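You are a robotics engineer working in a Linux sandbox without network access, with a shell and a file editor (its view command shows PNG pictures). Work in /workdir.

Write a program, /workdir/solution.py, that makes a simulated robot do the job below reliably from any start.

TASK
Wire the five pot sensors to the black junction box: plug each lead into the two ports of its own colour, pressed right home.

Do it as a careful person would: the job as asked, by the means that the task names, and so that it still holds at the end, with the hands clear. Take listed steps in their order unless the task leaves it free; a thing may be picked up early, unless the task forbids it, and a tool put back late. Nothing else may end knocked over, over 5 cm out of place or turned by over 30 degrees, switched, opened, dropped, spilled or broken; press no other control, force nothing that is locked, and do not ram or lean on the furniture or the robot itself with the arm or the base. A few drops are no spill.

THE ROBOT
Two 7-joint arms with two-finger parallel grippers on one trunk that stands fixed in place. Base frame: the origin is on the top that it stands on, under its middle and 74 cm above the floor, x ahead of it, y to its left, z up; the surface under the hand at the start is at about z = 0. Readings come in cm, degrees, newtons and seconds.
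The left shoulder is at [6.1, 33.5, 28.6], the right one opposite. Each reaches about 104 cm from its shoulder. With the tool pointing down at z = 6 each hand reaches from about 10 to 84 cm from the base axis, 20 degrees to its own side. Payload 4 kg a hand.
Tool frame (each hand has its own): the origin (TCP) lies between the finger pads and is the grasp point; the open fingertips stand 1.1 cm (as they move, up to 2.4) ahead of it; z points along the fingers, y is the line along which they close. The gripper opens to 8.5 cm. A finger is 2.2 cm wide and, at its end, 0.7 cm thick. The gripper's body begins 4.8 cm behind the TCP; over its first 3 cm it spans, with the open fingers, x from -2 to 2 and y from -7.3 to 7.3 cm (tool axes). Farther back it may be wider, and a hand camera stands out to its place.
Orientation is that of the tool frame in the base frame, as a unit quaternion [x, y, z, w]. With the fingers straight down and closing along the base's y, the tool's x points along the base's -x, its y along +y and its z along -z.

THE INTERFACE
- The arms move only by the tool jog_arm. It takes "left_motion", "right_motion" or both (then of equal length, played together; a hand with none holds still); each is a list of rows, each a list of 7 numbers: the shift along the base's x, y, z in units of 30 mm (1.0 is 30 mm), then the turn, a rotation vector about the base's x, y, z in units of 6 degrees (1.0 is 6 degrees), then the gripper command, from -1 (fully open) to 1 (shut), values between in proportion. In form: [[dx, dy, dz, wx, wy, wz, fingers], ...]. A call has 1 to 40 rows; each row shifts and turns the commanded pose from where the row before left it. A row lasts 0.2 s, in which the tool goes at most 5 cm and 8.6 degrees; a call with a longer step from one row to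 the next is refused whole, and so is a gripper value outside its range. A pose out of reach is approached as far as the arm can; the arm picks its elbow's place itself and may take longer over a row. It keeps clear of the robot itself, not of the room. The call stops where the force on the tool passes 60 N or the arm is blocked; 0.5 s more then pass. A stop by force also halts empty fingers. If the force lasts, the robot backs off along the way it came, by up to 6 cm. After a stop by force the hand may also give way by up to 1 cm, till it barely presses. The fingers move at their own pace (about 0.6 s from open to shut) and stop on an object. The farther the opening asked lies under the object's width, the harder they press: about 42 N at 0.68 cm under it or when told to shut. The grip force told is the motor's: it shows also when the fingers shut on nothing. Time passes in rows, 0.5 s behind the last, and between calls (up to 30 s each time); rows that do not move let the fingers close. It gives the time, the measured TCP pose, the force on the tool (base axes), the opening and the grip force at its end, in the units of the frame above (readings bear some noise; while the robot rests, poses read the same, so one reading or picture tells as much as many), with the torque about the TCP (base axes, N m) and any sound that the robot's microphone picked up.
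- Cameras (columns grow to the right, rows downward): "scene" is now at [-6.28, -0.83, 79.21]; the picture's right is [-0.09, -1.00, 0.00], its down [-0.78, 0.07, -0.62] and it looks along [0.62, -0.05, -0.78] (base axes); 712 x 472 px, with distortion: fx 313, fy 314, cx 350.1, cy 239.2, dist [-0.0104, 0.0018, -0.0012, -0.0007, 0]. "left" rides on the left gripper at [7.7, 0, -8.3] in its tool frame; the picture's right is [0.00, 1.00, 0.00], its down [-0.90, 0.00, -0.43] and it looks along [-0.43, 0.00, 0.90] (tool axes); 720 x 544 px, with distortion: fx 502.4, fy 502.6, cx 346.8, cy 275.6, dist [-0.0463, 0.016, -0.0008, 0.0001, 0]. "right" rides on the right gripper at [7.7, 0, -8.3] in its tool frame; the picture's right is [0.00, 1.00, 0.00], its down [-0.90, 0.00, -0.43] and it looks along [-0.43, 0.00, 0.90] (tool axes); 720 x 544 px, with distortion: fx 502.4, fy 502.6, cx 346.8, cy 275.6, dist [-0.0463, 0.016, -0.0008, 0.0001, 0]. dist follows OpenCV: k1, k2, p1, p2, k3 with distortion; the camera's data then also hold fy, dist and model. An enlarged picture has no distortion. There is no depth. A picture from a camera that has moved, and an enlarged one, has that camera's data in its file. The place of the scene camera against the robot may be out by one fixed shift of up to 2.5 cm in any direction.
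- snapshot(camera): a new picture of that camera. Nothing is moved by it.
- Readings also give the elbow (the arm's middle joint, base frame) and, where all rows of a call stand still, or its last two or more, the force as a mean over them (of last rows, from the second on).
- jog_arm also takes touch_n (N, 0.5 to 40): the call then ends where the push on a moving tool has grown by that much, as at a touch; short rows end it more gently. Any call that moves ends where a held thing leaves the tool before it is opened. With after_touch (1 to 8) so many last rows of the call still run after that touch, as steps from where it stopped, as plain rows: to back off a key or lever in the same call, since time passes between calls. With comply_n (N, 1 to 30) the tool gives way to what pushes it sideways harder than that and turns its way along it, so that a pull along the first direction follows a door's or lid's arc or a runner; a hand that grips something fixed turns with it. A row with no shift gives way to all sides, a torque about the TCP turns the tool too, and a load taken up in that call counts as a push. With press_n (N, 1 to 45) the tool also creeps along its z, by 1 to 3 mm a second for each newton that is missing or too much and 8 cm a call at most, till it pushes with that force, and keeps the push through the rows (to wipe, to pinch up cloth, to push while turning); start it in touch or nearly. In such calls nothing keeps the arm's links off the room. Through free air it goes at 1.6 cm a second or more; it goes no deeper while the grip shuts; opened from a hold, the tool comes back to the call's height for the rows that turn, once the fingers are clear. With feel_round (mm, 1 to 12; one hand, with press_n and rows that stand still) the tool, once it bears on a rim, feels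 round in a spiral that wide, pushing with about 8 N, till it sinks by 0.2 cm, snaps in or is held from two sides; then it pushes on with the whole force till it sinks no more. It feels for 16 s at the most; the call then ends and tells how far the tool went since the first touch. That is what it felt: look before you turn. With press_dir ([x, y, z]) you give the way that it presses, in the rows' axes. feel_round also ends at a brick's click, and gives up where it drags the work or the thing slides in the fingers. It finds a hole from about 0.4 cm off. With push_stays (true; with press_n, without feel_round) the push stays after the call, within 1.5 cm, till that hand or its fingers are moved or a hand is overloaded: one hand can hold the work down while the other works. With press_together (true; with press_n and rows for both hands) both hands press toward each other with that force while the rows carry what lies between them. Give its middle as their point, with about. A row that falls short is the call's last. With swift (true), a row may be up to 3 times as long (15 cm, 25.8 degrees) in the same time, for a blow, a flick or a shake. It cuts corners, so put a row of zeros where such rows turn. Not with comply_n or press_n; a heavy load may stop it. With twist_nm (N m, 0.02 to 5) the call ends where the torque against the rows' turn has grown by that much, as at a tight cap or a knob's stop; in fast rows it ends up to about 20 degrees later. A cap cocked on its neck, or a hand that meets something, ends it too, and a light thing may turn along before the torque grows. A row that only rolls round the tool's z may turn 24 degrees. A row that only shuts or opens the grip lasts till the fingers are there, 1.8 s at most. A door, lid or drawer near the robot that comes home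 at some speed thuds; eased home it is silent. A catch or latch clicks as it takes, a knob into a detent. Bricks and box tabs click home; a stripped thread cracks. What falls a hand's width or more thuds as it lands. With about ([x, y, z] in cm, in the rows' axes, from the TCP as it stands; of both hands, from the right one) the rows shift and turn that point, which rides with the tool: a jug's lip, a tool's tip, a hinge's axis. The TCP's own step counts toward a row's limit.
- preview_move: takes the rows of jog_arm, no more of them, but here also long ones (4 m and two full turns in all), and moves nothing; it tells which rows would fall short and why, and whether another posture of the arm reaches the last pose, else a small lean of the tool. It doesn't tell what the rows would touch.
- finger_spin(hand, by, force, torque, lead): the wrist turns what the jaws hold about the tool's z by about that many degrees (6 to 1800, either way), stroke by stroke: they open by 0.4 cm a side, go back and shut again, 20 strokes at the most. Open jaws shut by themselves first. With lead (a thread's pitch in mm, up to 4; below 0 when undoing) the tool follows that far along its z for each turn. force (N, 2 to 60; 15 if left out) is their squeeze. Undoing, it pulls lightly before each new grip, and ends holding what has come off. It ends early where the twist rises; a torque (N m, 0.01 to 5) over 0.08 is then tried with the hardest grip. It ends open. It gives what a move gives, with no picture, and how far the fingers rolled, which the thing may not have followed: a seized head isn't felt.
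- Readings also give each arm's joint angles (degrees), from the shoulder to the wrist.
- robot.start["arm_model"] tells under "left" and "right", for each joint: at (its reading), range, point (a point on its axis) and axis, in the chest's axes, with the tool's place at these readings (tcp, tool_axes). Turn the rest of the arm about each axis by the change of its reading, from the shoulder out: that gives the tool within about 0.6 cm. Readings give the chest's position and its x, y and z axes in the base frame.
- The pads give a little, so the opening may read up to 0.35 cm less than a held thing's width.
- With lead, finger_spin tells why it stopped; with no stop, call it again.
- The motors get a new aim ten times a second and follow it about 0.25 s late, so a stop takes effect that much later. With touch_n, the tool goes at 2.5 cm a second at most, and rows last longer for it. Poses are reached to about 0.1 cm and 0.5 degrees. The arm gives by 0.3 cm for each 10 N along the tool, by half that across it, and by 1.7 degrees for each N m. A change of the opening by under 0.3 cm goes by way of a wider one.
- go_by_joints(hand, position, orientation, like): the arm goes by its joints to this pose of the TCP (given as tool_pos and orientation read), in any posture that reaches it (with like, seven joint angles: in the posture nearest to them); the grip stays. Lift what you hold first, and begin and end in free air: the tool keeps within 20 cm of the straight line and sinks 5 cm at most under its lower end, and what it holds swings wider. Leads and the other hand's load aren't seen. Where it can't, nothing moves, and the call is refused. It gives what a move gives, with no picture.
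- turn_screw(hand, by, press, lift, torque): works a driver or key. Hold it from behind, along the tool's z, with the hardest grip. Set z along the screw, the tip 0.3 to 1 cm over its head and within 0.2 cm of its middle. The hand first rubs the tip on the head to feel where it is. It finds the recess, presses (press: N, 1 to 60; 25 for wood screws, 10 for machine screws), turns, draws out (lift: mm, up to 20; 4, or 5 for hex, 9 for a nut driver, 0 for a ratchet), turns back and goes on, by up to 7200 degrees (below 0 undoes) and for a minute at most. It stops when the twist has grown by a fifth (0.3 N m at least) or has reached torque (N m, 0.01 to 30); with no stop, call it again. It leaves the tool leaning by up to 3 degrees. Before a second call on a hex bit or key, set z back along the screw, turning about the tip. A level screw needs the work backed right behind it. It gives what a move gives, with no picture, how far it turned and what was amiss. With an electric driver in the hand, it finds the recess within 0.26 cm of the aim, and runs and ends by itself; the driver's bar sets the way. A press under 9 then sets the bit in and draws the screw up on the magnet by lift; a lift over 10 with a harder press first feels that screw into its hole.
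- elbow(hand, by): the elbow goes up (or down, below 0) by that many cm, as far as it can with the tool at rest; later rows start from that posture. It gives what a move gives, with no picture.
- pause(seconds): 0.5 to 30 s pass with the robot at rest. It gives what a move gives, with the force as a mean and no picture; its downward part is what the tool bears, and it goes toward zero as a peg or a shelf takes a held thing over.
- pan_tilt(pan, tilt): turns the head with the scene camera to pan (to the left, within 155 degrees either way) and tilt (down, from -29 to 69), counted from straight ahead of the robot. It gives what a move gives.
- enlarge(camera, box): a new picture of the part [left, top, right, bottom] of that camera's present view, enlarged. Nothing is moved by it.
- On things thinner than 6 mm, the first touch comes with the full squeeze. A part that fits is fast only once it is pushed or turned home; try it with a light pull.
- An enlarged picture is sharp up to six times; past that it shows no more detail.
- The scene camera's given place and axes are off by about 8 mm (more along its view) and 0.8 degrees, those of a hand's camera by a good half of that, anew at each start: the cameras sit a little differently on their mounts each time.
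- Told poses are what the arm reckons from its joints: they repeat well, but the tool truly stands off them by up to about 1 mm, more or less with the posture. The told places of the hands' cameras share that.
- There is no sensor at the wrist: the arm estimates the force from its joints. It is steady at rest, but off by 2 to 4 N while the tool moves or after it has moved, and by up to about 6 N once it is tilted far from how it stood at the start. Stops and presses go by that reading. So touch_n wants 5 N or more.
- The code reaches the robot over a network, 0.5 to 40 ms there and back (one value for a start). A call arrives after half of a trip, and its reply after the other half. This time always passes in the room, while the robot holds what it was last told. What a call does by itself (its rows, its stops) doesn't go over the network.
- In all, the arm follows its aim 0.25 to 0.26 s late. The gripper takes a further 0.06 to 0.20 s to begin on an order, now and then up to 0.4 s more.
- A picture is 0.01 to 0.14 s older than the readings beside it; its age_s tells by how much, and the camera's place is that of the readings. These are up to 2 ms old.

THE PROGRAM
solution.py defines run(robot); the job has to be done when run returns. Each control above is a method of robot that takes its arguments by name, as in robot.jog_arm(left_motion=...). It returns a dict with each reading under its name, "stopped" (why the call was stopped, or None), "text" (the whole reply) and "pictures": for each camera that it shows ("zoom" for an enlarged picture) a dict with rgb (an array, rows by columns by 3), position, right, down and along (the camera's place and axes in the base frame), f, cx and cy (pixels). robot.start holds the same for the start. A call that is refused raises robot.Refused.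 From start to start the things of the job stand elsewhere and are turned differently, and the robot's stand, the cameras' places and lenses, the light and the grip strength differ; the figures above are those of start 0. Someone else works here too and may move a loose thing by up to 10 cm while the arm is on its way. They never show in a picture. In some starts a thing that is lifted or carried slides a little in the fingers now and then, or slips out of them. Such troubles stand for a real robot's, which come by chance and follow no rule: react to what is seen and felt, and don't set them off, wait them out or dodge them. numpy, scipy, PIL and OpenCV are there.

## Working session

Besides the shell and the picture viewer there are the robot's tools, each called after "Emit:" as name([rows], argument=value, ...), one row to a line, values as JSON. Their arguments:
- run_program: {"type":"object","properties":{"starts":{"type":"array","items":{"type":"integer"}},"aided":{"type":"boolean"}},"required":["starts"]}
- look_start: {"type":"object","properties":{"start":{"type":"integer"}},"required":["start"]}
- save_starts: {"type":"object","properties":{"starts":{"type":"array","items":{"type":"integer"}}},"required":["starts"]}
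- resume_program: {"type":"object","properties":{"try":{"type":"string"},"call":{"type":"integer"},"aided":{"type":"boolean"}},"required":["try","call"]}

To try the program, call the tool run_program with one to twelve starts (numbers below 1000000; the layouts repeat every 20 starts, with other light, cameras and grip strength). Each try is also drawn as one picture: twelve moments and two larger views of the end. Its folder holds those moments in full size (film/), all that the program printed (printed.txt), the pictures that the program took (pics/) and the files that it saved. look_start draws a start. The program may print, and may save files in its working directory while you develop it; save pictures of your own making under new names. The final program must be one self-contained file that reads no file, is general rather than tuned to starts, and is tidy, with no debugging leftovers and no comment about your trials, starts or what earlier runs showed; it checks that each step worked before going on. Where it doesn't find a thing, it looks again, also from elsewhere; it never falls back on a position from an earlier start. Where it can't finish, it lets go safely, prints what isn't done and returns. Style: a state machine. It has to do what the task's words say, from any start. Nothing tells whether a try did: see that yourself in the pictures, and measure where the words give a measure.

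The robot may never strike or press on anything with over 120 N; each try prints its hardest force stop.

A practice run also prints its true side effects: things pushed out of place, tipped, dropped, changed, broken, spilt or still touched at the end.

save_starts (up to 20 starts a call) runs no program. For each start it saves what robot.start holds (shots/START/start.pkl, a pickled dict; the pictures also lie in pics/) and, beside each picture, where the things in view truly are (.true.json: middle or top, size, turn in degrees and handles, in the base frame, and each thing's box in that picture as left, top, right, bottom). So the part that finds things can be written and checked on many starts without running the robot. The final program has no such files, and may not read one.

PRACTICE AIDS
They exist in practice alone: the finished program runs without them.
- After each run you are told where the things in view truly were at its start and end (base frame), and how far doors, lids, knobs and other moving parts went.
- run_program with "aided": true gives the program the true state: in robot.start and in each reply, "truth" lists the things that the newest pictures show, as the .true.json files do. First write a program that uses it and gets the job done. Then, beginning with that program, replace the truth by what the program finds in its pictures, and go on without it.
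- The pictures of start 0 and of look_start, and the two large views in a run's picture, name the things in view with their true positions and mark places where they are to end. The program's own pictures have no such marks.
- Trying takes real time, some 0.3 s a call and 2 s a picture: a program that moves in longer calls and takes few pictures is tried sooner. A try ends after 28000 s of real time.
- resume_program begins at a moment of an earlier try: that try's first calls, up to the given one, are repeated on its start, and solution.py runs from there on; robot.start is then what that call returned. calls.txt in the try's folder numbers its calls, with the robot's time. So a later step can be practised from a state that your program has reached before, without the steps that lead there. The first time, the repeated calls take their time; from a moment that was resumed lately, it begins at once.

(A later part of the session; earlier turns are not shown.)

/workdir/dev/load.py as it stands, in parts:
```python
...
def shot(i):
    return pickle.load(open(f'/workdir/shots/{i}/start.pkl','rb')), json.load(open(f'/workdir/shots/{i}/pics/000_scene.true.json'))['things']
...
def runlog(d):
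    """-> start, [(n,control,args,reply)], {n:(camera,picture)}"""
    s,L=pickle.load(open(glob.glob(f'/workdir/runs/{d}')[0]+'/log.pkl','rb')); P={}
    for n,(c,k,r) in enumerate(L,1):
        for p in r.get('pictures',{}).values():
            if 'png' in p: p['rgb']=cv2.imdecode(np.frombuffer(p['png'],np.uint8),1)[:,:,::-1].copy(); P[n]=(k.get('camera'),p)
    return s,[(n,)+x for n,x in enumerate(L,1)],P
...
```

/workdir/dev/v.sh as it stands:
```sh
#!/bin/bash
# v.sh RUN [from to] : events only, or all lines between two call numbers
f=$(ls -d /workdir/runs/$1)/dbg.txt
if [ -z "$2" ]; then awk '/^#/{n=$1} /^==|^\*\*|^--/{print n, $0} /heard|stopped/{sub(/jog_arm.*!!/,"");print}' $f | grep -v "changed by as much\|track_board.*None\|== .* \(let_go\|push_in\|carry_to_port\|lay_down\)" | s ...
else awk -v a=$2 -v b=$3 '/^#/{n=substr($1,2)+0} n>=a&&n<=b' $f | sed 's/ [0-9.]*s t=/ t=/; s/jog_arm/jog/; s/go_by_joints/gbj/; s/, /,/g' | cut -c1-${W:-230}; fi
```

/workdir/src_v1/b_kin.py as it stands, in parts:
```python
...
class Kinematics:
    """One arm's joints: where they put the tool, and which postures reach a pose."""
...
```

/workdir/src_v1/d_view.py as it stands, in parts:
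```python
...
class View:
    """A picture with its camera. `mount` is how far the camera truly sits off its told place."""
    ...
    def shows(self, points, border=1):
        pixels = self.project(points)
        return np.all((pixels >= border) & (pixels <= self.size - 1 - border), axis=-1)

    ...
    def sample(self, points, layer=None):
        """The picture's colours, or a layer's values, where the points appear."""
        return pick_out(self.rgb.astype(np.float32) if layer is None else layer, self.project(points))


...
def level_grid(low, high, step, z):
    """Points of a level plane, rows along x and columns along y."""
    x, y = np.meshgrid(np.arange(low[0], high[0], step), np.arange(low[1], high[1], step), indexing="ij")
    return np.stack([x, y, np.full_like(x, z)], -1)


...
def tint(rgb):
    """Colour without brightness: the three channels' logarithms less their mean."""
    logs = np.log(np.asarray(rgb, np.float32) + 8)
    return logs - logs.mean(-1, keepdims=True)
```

View /workdir/view/a.png

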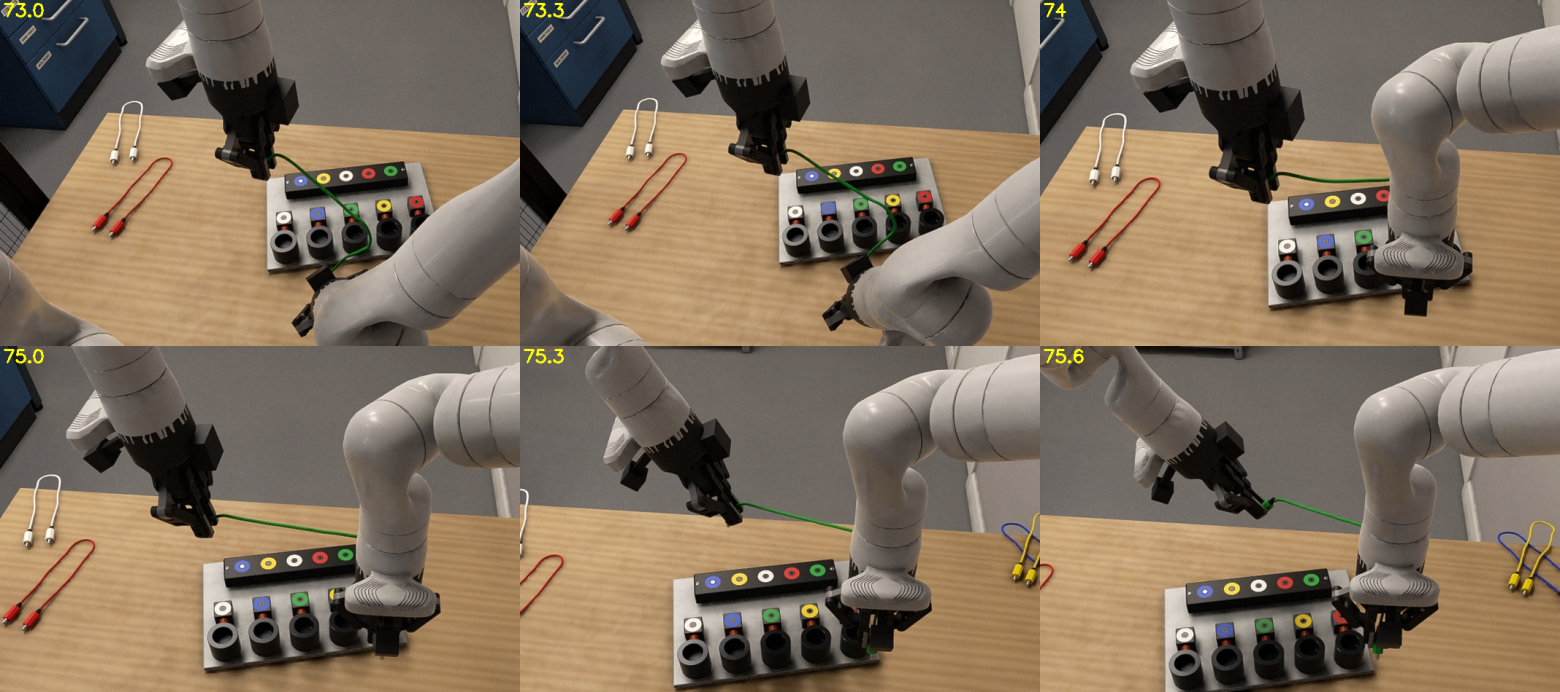

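View /workdir/view/b.png

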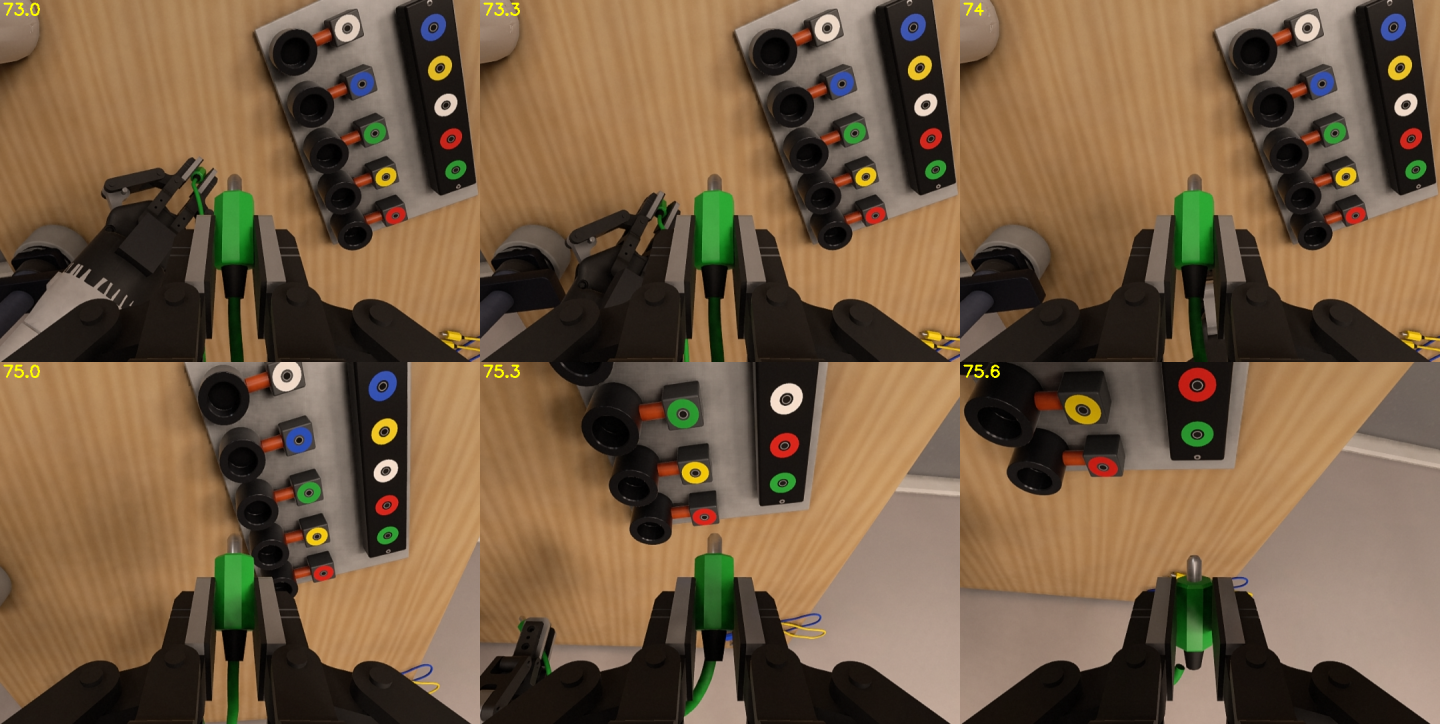

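```bash
cd /workdir
W=210 dev/v.sh 015_start123 227 245 | grep -v enlarge | cut -c1-210; echo; W=210 dev/v.sh 015_start123 165 168; W=210 dev/v.sh 015_start126 | grep -n "lay_down" | head -2;  W=210 dev/v.sh 015_start127 158 161; W=210 dev/v.sh 015_start131 172 175
```

```text
#227 jog t=426.1 L[49.25,47.5,2.68] F[1.1,0.4,0.5] w1.4/41.9 J[-18,42,0,104,0,34,48]
#228 jog t=431.2 L[33.0,47.47,43.56] F[0.1,1.5,-1.8] w1.36/41.9 J[-25,-1,3,84,0,97,57]
== white hand_over held={'left': 'Plug([0.04 0.   1.98],[-1.  0.  0.])'}
#229 jog t=432.1 R[35.17,-4.76,19.69] F[-1.2,-1.7,-0.4] w4.03/0.3 J[46,20,3,104,-1,56,-68]
#230 gbj t=439.6 R[24.11,10.22,13.01] F[1.4,-1.3,1.0] w4.03/0.0 J[57,28,-29,124,81,32,68]
#231 gbj t=444.5 L[38.4,18.01,43.66] F[0.0,2.2,-0.1] w1.4/41.8 J[21,6,-4,76,0,98,140]
#232 jog t=446.4 L[38.44,17.99,40.56] F[0.0,0.9,0.0] w1.4/42.1 J[21,6,-4,82,0,92,140]
#233 jog t=449.7 L[38.45,17.97,38.94] F[-1.3,1.4,0.6] w1.4/42.3 J[21,6,-4,85,0,89,140]
#235 jog t=451.1 R[32.37,9.01,10.69] F[-0.1,-0.3,3.2] w4.03/0.2 J[50,33,-24,126,109,29,50]
#237 jog t=452.2 R[29.75,14.78,8.26] F[-0.4,-1.2,1.0] w4.03/0.1 J[58,40,-24,119,104,34,51]
-- standing_plug['right'] -> Plug([32.07 16.59  2.24],[ 0.15  0.16 -0.98]) TRUTH [32.1,16.5,2.2]t10 [38.5,18.0,36.8]t101
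#239 jog t=453.6 R[28.7,13.64,7.71] F[-1.3,-0.1,0.4] w4.03/0.0 J[57,46,-30,129,126,54,25]
#240 jog t=455.3 R[31.4,15.92,3.87] F[-1.8,-2.4,-0.1] w4.03/0.0 J[55,52,-28,124,132,54,26]
#241 jog t=456.4 R[31.4,15.92,3.87] F[-1.7,-1.6,-0.5] w1.49/41.4 J[55,52,-28,124,132,54,26]
#242 jog t=458.1 R[24.11,10.25,13.04] F[0.6,-0.2,-1.4] w1.49/41.6 J[55,29,-32,123,81,34,68]
#243 gbj t=463.0 R[31.02,3.0,17.01] F[-1.0,-0.1,0.5] w1.49/42.0 J[57,26,2,100,-1,54,126]
== white lay_down held={'left': 'Plug([0.04 0.   1.98],[-1.  0.  0.])','right': 'Plug([0.49 0.   1.82],[0.54 0.   0.84])'}
#244 jog t=465.8 L[32.29,-7.62,17.53] F[3.3,-6.2,0.8] w1.4/41.5 J[49,25,-9,102,4,43,105] R[32.46,-27.49,9.88] F[-2.8,5.0,-2.1] w1.49/41.5 J[33,18,17,136,3,27,133] !! stopped in row 12 (left hand): the arm was b
** lay_down raised Trouble: the move was stopped: stopped in row 12 (left hand): the arm was blocked; the commanded pose is now the measured one
== white recover held={'left': 'Plug([0.04 0.   1.98],[-1.  0.  0.])','right': 'Plug([0.49 0.   1.82],[0.54 0.   0.84])'}
#245 pause t=467.3

#165 enlarge 1.4s
-- standing_plug['left'] -> Plug([29.18 -0.03  2.01],[ 0.48 -0.09 -0.87]) TRUTH [25.9,-3.0,31.5]t38 [29.0,0.0,2.0]t32
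#166 jog t=293.2 L[28.8,3.34,7.87] F[0.9,1.4,-0.1] w4.09/0.2 J[18,33,-13,145,-128,30,30] !! left hand out of reach,approached as far as the arm can: row 3 (row 3: joint 4 at its end (1 is at the shoulder); shor
#167 jog t=294.6 L[28.87,2.97,7.43] F[-0.5,0.3,0.2] w4.09/0.1 J[-2,43,-43,145,-175,22,78] !! left hand out of reach,approached as far as the arm can: row 2 (row 2: joint 4,5 at its end (1 is at the shoulder); s
#168 jog t=295.7 L[28.88,2.96,7.43] F[-0.3,0.1,0.5] w0.0/28.0 J[-2,43,-43,145,-175,22,78]
** hand_over raised Trouble: the left hand does not hold the plug alone
== red recover held={'right': 'Plug([0.61 0.   1.84],[0.58 0.   0.82])'}
41:#200 ** lay_down raised Trouble: the move was stopped: stopped in row 13 (left hand): the arm was blocked; the commanded pose is now the measured one
42:** lay_down raised Trouble: the move was stopped: stopped in row 13 (left hand): the arm was blocked; the commanded pose is now the measured one
#158 enlarge 1.4s
-- standing_plug['left'] -> Plug([29.03  0.15  2.01],[ 0.45 -0.17 -0.87]) TRUTH [26.0,-3.0,31.4]t38 [29.1,0.1,2.0]t32
#159 jog t=290.3 L[29.19,3.89,7.72] F[2.9,-1.3,-0.2] w4.0/0.0 J[9,37,-20,145,-129,30,35] !! left hand out of reach,approached as far as the arm can: row 3 (row 3: joint 4 at its end (1 is at the shoulder); shor
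#160 jog t=291.2 L[29.13,3.63,7.54] F[0.5,0.0,2.3] w4.0/0.1 J[-3,43,-38,145,-154,22,62] !! left hand out of reach,approached as far as the arm can: row 2 (row 2: joint 4 at its end (1 is at the shoulder); short
#161 jog t=292.4 L[29.1,3.67,7.5] F[2.5,-1.3,0.6] w0.0/18.7 J[-3,43,-38,145,-154,23,62]
** hand_over raised Trouble: the left hand does not hold the plug alone
== red recover held={'right': 'Plug([0.62 0.   1.82],[0.57 0.   0.82])'}
#172 enlarge 1.4s
-- standing_plug['left'] -> Plug([25.06 -0.08  1.99],[ 0.48  0.14 -0.87]) TRUTH [23.0,-3.0,31.7]t37 [25.0,0.0,2.0]t29
#173 jog t=296.3 L[23.52,1.83,8.38] F[-0.7,-0.9,-0.9] w3.96/0.1 J[67,23,12,144,-137,13,26]
#174 jog t=298.0 L[24.47,0.21,3.89] F[1.1,-1.1,1.1] w3.96/0.1 J[72,34,19,142,-143,23,30]
#175 jog t=299.1 L[24.47,0.2,3.89] F[0.9,-2.3,0.1] w0.0/33.0 J[72,34,19,142,-143,23,30]
** hand_over raised Trouble: the left hand does not hold the plug alone
== red recover held={'right': 'Plug([ 0.62 -0.    1.93],[0.57 0.   0.82])'}
```

```bash
cd /workdir; cat dev/t6.py; cat dev/fake.py; cd dev; python - <<'E'
from load import *
s,T=shot(0); k=Kinematics(s,'left'); print(np.degrees(k.low),np.degrees(k.high))
E
```

```text
# dry run of the whole job on the kinematic fake, vision replaced by truth
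from fake import *
import load
def dry(i,verbose=False):
    f=Fake(i,verbose); J=Job(f); g=J.rig; T=f.T
    b=named(T,'sensor bar')[0]; g.board=Board(*b['centre'][:2],b['yaw']-90)
    edges={0:-60,1:-68,2:-45,3:-58,4:-53,5:-53,6:-63,7:-53,8:-47,9:-58,10:-53,11:-68,12:-66,13:-63,14:-48,15:-58,16:-64,17:-58,18:-48,19:-48}
    g.wall=edges[i]-1
    B=g.board; J.eyes.snapshot=lambda c:None; J.eyes.note_discs=lambda *a:0; J.eyes.calibrate=lambda *a:B
    load.PortMap=lambda v:type('P',(),dict(best=lambda s:(B,1)))()
    g.travel("right", (np.array([36.0, -24, 28]), slant(-60, 0)))
    for h in HANDS:
        J.study_board(h); a,b=J.overviews(h)[:2]; g.travel(h,a); g.glide({h:[b]})
    t_survey=f.t
    J.names='red yellow green blue white green red white yellow blue'.split()
    J.stands={h:J.choose_stand(h) for h in HANDS}
    for c in TINTS:
        L=np.array(named(T,c+' lead')[0]['centre']); J.seen[c]=[]
        for t in named(T,c+' plug'):
            p=np.array(t['centre']); a=heading(t['yaw']+90)
            if abs(a@unit(p-L))<.8: a=unit((p-L)*[1,1,0])
            J.seen[c].append(Plug(p,a*np.sign(a@(p-L))))
    class S:
        def lying(s,w): return [p for p in J.seen[J.colour] if w(p.centre)]
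        def clutter(s,p): return 0
    J.eyes.sight=lambda *a:S(); J.eyes.close_up=lambda *a:None
    J.holds_plug=lambda h:bool(g.grip[h]==1); J.line_up=lambda h:None; J.plug_lag=lambda *a:0.; J.track_board=lambda v:False; J.eyes.snapshot=lambda c:None
    sw=J.sweep_port; J.sweep_port=lambda *a:sw(*a)+1; f.pause=lambda **k:f._rep()
    def sp(t):
        spot,az=J.stands[t]; p,R=backed(pose_for(SLANT_GRIP,upright(spot),az),8); g.glide({t:[(p+6*heading(az+90*SIDE[t]),R)]})
        return upright(J.stands[t][0])
    J.standing_plug=sp; f.r['text']='snap'
    st=J.next_lead; worst={}
    while st:
        f.trace=[]; t0=f.t; both=all(J.held.values()); name=st.__name__
        if verbose and name not in('decide','next_lead'): print('==',J.colour,name)
        try: st=st()
        except Trouble as x: print(i,'TROUBLE',J.colour,name,x); break
        if verbose and name=='carry_to_port' and both:
            for q in f.trace[::3]:
                P={h:g.arm[h].chain(q[h])[0] for h in HANDS}; print('      ',P['left'].round(),P['right'].round(),round(np.linalg.norm(P['left']-P['right'])),'gap %.1f'%g.gaps('left',q['left'],g.balls('right',q['right']))[4])
        for q in f.trace:
            P={h:g.arm[h].chain(q[h])[0] for h in HANDS}
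            if both and all(J.held.values()): worst[('tether',name)]=max(worst.get(('tether',name),0),round(np.linalg.norm(P['left']-P['right'])))
            for h in HANDS:
                G=np.r_[g.gaps(h,q[h],g.balls(OTHER[h],q[OTHER[h]])),g.arm[h].margin(q[h])]
                for k,(nm,lim) in enumerate((('wall',2),('table',-.2),('board',-1.5),('trunk',1),('arms',2),('joint',6))):
                    if G[k]<lim: key=(J.colour,name,h if nm!='arms' else '',nm); worst[key]=min(worst.get(key,99),round(G[k],1))
    print(i,'t=%.0f/%.0f'%(t_survey,f.t),[(s[0][:2].tolist(),s[1]) for s in J.stands.values()],{' '.join(k):float(v) for k,v in worst.items()})
if __name__=='__main__':
    if len(sys.argv)>1: dry(int(sys.argv[1]),True)
    else:
        from multiprocessing import Pool
        Pool(2).map(dry,range(20),1)
from load import *
class Fake:
    """kinematic stand-in for the robot"""
    class Refused(Exception): pass
    def __init__(s,i,verbose=True):
        s.start,s.T=shot(i); s.r=dict(s.start); s.k={h:Kinematics(s.start,h) for h in HANDS}; s.q={h:np.radians(s.start[h+'_joint angles']) for h in HANDS}; s.t=0; s.v=verbose; s.trace=[]
    def _rep(s):
        for h in HANDS:
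            p,R,pts,_=s.k[h].chain(s.q[h]); s.r[h+'_tool_pos']=p; s.r[h+'_orientation']=Rotation.from_matrix(R).as_quat(); s.r[h+'_joint angles']=np.degrees(s.q[h]); s.r[h+'_elbow']=pts[3]
        s.r['stopped']=None; s.r['time']=s.t; return dict(s.r)
    def go_by_joints(s,hand,position,orientation,like):
        d=np.abs(np.array(like)-np.degrees(s.q[hand])).max(); s.t+=d/20+.5; s.q[hand]=np.radians(like); r=s._rep()
        if s.v: print('  joints',hand,np.round(position),np.round(like),'%.0f deg'%d,'elbow',np.round(r[hand+'_elbow']))
        return r
    def jog_arm(s,left_motion=None,right_motion=None,**k):
        rows={h:m for h,m in (('left',left_motion),('right',right_motion)) if m}; P={h:s.k[h].chain(s.q[h])[:2] for h in rows}
        for i in range(len(next(iter(rows.values())))):
            for h,m in rows.items():
                p,R=P[h]; P[h]=p+3*np.array(m[i][:3]),turn(np.radians(6*np.array(m[i][3:6])))@R
                q=s.k[h].step_to(s.q[h],P[h])
                if q is None: print('  !!! OUT OF REACH',h,P[h][0])
                else: s.q[h]=q
            s.trace.append(dict(s.q)); s.t+=.2
        s.t+=.5; r=s._rep()
        if s.v:
            for h in rows: print('  jog',h,np.round(P[h][0]),np.round(np.degrees(s.q[h])),'elbow',np.round(r[h+'_elbow']))
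        return r
[-175. -126. -175.    2. -175. -117. -175.] [175. 126. 175. 145. 175. 117. 175.]
```

```bash
cd /workdir; grep -h "^#24[4-9] \|^#25[0-5] \|^#26[01] " runs/015_start123/dbg.txt | sed 's/jog_arm [0-9.]*s//; s/; the commanded.*//' | cut -c1-330; echo; grep -h "^#19[89] \|^#20[0-9] " runs/015_start126/dbg.txt | sed 's/jog_arm [0-9.]*s//; s/; the commanded.*//' | cut -c1-330; grep -h "137" runs/015_start126/dbg.txt | grep "^#.*limit" | cut -c1-330; ls runs/015_start123/film
```

```text
#244  t=465.8 L[32.29, -7.62, 17.53] F[3.3, -6.2, 0.8] w1.4/41.5 J[49, 25, -9, 102, 4, 43, 105] R[32.46, -27.49, 9.88] F[-2.8, 5.0, -2.1] w1.49/41.5 J[33, 18, 17, 136, 3, 27, 133] !! stopped in row 12 (left hand): the arm was blocked
#245 pause 5.4s t=467.3
#246  t=469.0 R[32.06, -26.5, 17.22] F[-7.1, 18.6, -16.9] w1.49/41.7 J[35, 7, 13, 129, 10, 46, 124]
#247  t=470.6 L[33.66, -10.98, 14.52] F[0.8, -3.9, 4.7] w1.4/42.0 J[49, 27, -10, 110, 5, 21, 104] R[32.28, -28.03, 12.92] F[0.4, 3.4, -3.8] w1.49/41.4 J[32, 13, 17, 132, 3, 37, 134] !! stopped in row 6 (left hand): the arm was blocked
#248 pause 4.9s t=472.1
#249  t=473.8 L[32.53, -8.56, 21.82] F[-0.2, -0.3, -0.7] w1.4/42.4 J[45, 18, -13, 108, 3, 33, 106]
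#250  t=475.5 R[32.27, -27.19, 20.68] F[-3.7, 8.2, -12.5] w1.49/41.9 J[34, 4, 14, 124, 8, 55, 129]
#251  t=483.6 L[37.8, 16.74, 6.41] F[1.6, -3.1, 5.0] w1.36/42.1 J[-12, 35, -25, 144, 36, -18, 124] R[35.27, -3.08, 5.33] F[-1.2, 5.3, -2.3] w1.49/41.6 J[53, 39, 7, 105, 0, 42, 135] !! stopped in row 28 (left hand): the arm was blocked
#252 pause 4.9s t=485.1
#253  t=487.2 L[36.07, 19.68, 16.79] F[-0.4, 0.4, -0.1] w1.4/41.5 J[-61, 32, -84, 139, 40, 18, 116]
#254  t=489.3 R[35.02, -2.21, 16.39] F[-4.3, 16.3, -16.9] w1.49/41.6 J[55, 30, 7, 96, 3, 63, 133]
#255  t=490.9 L[38.92, 14.55, 14.82] F[0.7, -7.6, 7.4] w1.4/41.6 J[-37, 30, -51, 144, 47, -15, 116] R[34.68, -6.5, 14.71] F[-0.9, 6.6, -5.6] w1.49/41.2 J[54, 29, 8, 102, 4, 60, 130] !! left hand out of reach, approached as far as the arm can: row 4 (row 4: joint 4 at its end (1 is at the shoulder); short by 1.9 cm and 0.0 degree
#260 pause 3.8s t=499.1
#261  t=500.6 L[36.78, 17.17, 22.71] F[0.0, -3.5, 2.6] w1.4/41.8 J[-76, 46, -93, 145, 66, 4, 103] R[34.4, -5.25, 20.98] F[-0.9, 5.9, -1.9] w1.49/42.1 J[54, 24, 6, 96, 5, 70, 130] !! the left upper arm leant on something, up to 83 N | hardest press of base, trunk or arm so far: 53 N | stopped in row 4 (left hand): the arm was blo

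#198  t=371.9 R[24.15, 10.22, 13.04] F[2.3, -1.4, -0.6] w1.43/29.8 J[57, 28, -30, 123, 81, 33, 68]
#199 go_by_joints 14.7s t=376.7 R[30.98, 2.97, 16.99] F[2.1, -2.9, -1.0] w1.43/29.5 J[57, 26, 2, 100, -1, 54, 126]
#200  t=379.7 L[32.29, -10.05, 16.16] F[3.6, -6.2, 2.9] w1.39/29.5 J[50, 28, -10, 102, 6, 38, 101] R[32.37, -29.04, 9.47] F[0.0, 4.1, -0.9] w1.43/29.6 J[29, 18, 19, 137, -2, 26, 139] !! stopped in row 13 (left hand): the arm was blocked
#201 pause 5.7s t=381.2
#202  t=382.9 R[32.13, -28.2, 16.9] F[-3.7, 15.2, -15.7] w1.43/30.1 J[34, 7, 17, 130, 8, 45, 127]
#203  t=384.8 L[31.95, -10.46, 16.06] F[1.8, -6.5, 4.0] w1.39/29.3 J[49, 23, -11, 116, 8, 16, 100] R[32.71, -29.14, 11.1] F[-1.6, 3.5, -4.6] w1.43/29.6 J[30, 15, 21, 136, -2, 29, 142] !! stopped in row 7 (left hand): the arm was blocked
#204 pause 5.3s t=386.3
#205  t=387.7 R[32.11, -28.95, 15.34] F[1.5, -1.8, 2.5] w1.39/29.6 J[32, 8, 20, 132, 4, 40, 136] !! the right wrist leant on something, up to 60 N | heard: thud | stopped in row 5 (left hand): the force on the tool passed its limit at 137 N (the readings are from after the stop)
#206  t=392.2 L[33.93, -0.4, 28.27] F[3.8, -2.5, 0.1] w0.0/0.0 J[-14, 6, -48, 145, 45, -33, 79] R[37.61, -17.67, 18.83] F[-0.8, -1.1, 0.4] w1.39/29.6 J[36, 15, 10, 113, 0, 53, 147] !! left hand out of reach, approached as far as the arm can: row 16 (row 16: joint 4 at its end (1 is at the shoulder); short by 2.0 cm and 0.0 degre
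#207  t=393.9 L[33.98, -0.21, 27.78] F[3.8, -1.2, -1.1] w0.0/0.2 J[-36, 20, -80, 145, 15, -25, 113] R[37.71, -17.61, 18.24] F[2.1, -2.3, 1.2] w1.39/29.5 J[36, 16, 10, 114, 0, 52, 147] !! left hand out of reach, approached as far as the arm can: row 5 (row 5: joint 4 at its end (1 is at the shoulder); short by 0.5 cm and 0.0 degr
#208  t=394.8 L[34.06, -0.14, 27.48] F[3.4, -0.9, -0.6] w0.0/0.1 J[-35, 22, -80, 145, 10, -24, 118] R[37.76, -17.54, 17.87] F[1.5, 0.8, 1.4] w1.39/29.9 J[35, 16, 9, 114, 0, 51, 148] !! left hand out of reach, approached as far as the arm can: row 2 (row 2: joint 4 at its end (1 is at the shoulder); short by 0.5 cm and 0.0 degree
#209  t=400.3 L[34.06, -0.14, 27.47] F[3.0, -1.0, -0.9] w0.0/0.1 J[-35, 22, -80, 145, 10, -24, 118] R[37.76, -17.54, 17.87] F[0.8, 0.8, 1.0] w4.01/0.0 J[35, 16, 9, 114, 0, 51, 148] !! heard: thud
#205 jog_arm 6.4s t=387.7 R[32.11, -28.95, 15.34] F[1.5, -1.8, 2.5] w1.39/29.6 J[32, 8, 20, 132, 4, 40, 136] !! the right wrist leant on something, up to 60 N | heard: thud | stopped in row 5 (left hand): the force on the tool passed its limit at 137 N (the readings are from after the stop); the commanded pose is now the measure
00_0s.png
01_38s.png
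02_72s.png
03_130s.png
04_186s.png
05_264s.png
06_329s.png
07_463s.png
08_637s.png
09_793s.png
10_933s.png
11_1080s.png
```

```bash
cd /workdir/dev; python - <<'E'
from load import *
edges={0:-60,1:-68,2:-45,3:-58,4:-53,5:-53,6:-63,7:-53,8:-47,9:-58,10:-53,11:-68,12:-66,13:-63,14:-48,15:-58,16:-64,17:-58,18:-48,19:-48}
def re(view,pc,hi=-38):
    grid = level_grid((15, -95), (68, hi), 0.25, 0.0)
    colour = tint(view.sample(grid))
    warmth = np.where(view.shows(grid), colour[..., 0] - colour[..., 2], np.nan)
    warmth = np.nanpercentile(np.vstack([warmth, np.zeros(warmth.shape[1])]), pc, axis=0)
    rise = np.convolve(warmth, np.r_[np.ones(12), -np.ones(12)] / 12, "valid")
    return grid[0, 12 + rise.argmax(), 1], rise.max()
V=[View(shot(i)[0]['pictures']['scene'],'scene',np.zeros(6)) for i in range(40)]
for pc in (75,90,96):
    R=[re(v,pc) for v in V]
    print(pc,[int(round(r[0]-edges[i%20])) for i,r in enumerate(R)], 'min rise %.2f'%min(r[1] for r in R))
for r in (122,123,126,127,130,131,134):
    s,L,P=runlog(f'015_start{r}'); print(r,edges[r%20],[(n,c,[round(re(View(p,c,np.zeros(6)),pc)[0]) for pc in (75,90,96)]) for n,(c,p) in P.items() if c=='scene' and n<36 or n==34])
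E
```

```text
75 [-2, 2, 2, 1, 0, -2, 1, 0, -2, 1, 2, -1, 2, -2, 1, -1, 7, -2, 2, 4, 3, 9, -2, -1, -2, -1, 0, 2, 2, 2, 1, 0, 10, -2, -2, -1, 4, 0, 0, 1] min rise 0.27
90 [-2, 2, 2, 1, 0, -2, 1, 0, -2, 1, 2, -1, 2, -2, 1, -1, -4, -2, 2, 3, 3, 4, -2, -1, -2, -1, 0, 2, 2, 1, 1, 0, -4, -2, -2, -1, -3, 0, 0, 0] min rise 0.25
96 [-2, 2, 2, 1, 0, -2, 1, 0, -2, 1, 2, -1, 2, -2, 1, -1, -4, 16, 2, 3, 3, 0, -2, -1, -2, -1, 0, 2, 2, 1, 1, -1, 11, -2, -2, -1, -3, 0, 0, 0] min rise 0.39
122 -45 [(1, 'scene', [-50, -50, -50]), (30, 'scene', [-43, -48, -48]), (34, 'right', [-48, -48, -48])]
123 -58 [(1, 'scene', [-54, -54, -54]), (30, 'scene', [-42, -43, -44]), (34, 'right', [-56, -56, -56])]
126 -63 [(1, 'scene', [-60, -60, -60]), (30, 'scene', [-47, -55, -42]), (34, 'right', [-61, -61, -46])]
127 -53 [(1, 'scene', [-52, -52, -52]), (30, 'scene', [-45, -46, -47]), (34, 'right', [-53, -53, -53])]
130 -53 [(1, 'scene', [-51, -51, -51]), (30, 'scene', [-41, -42, -44]), (34, 'scene', [-41, -42, -44])]
131 -68 [(1, 'scene', [-67, -67, -67]), (30, 'scene', [-67, -67, -44]), (34, 'right', [-68, -68, -44])]
134 -48 [(1, 'scene', [-49, -50, -50]), (30, 'scene', [-48, -49, -49]), (34, 'right', [-48, -48, -48])]
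```

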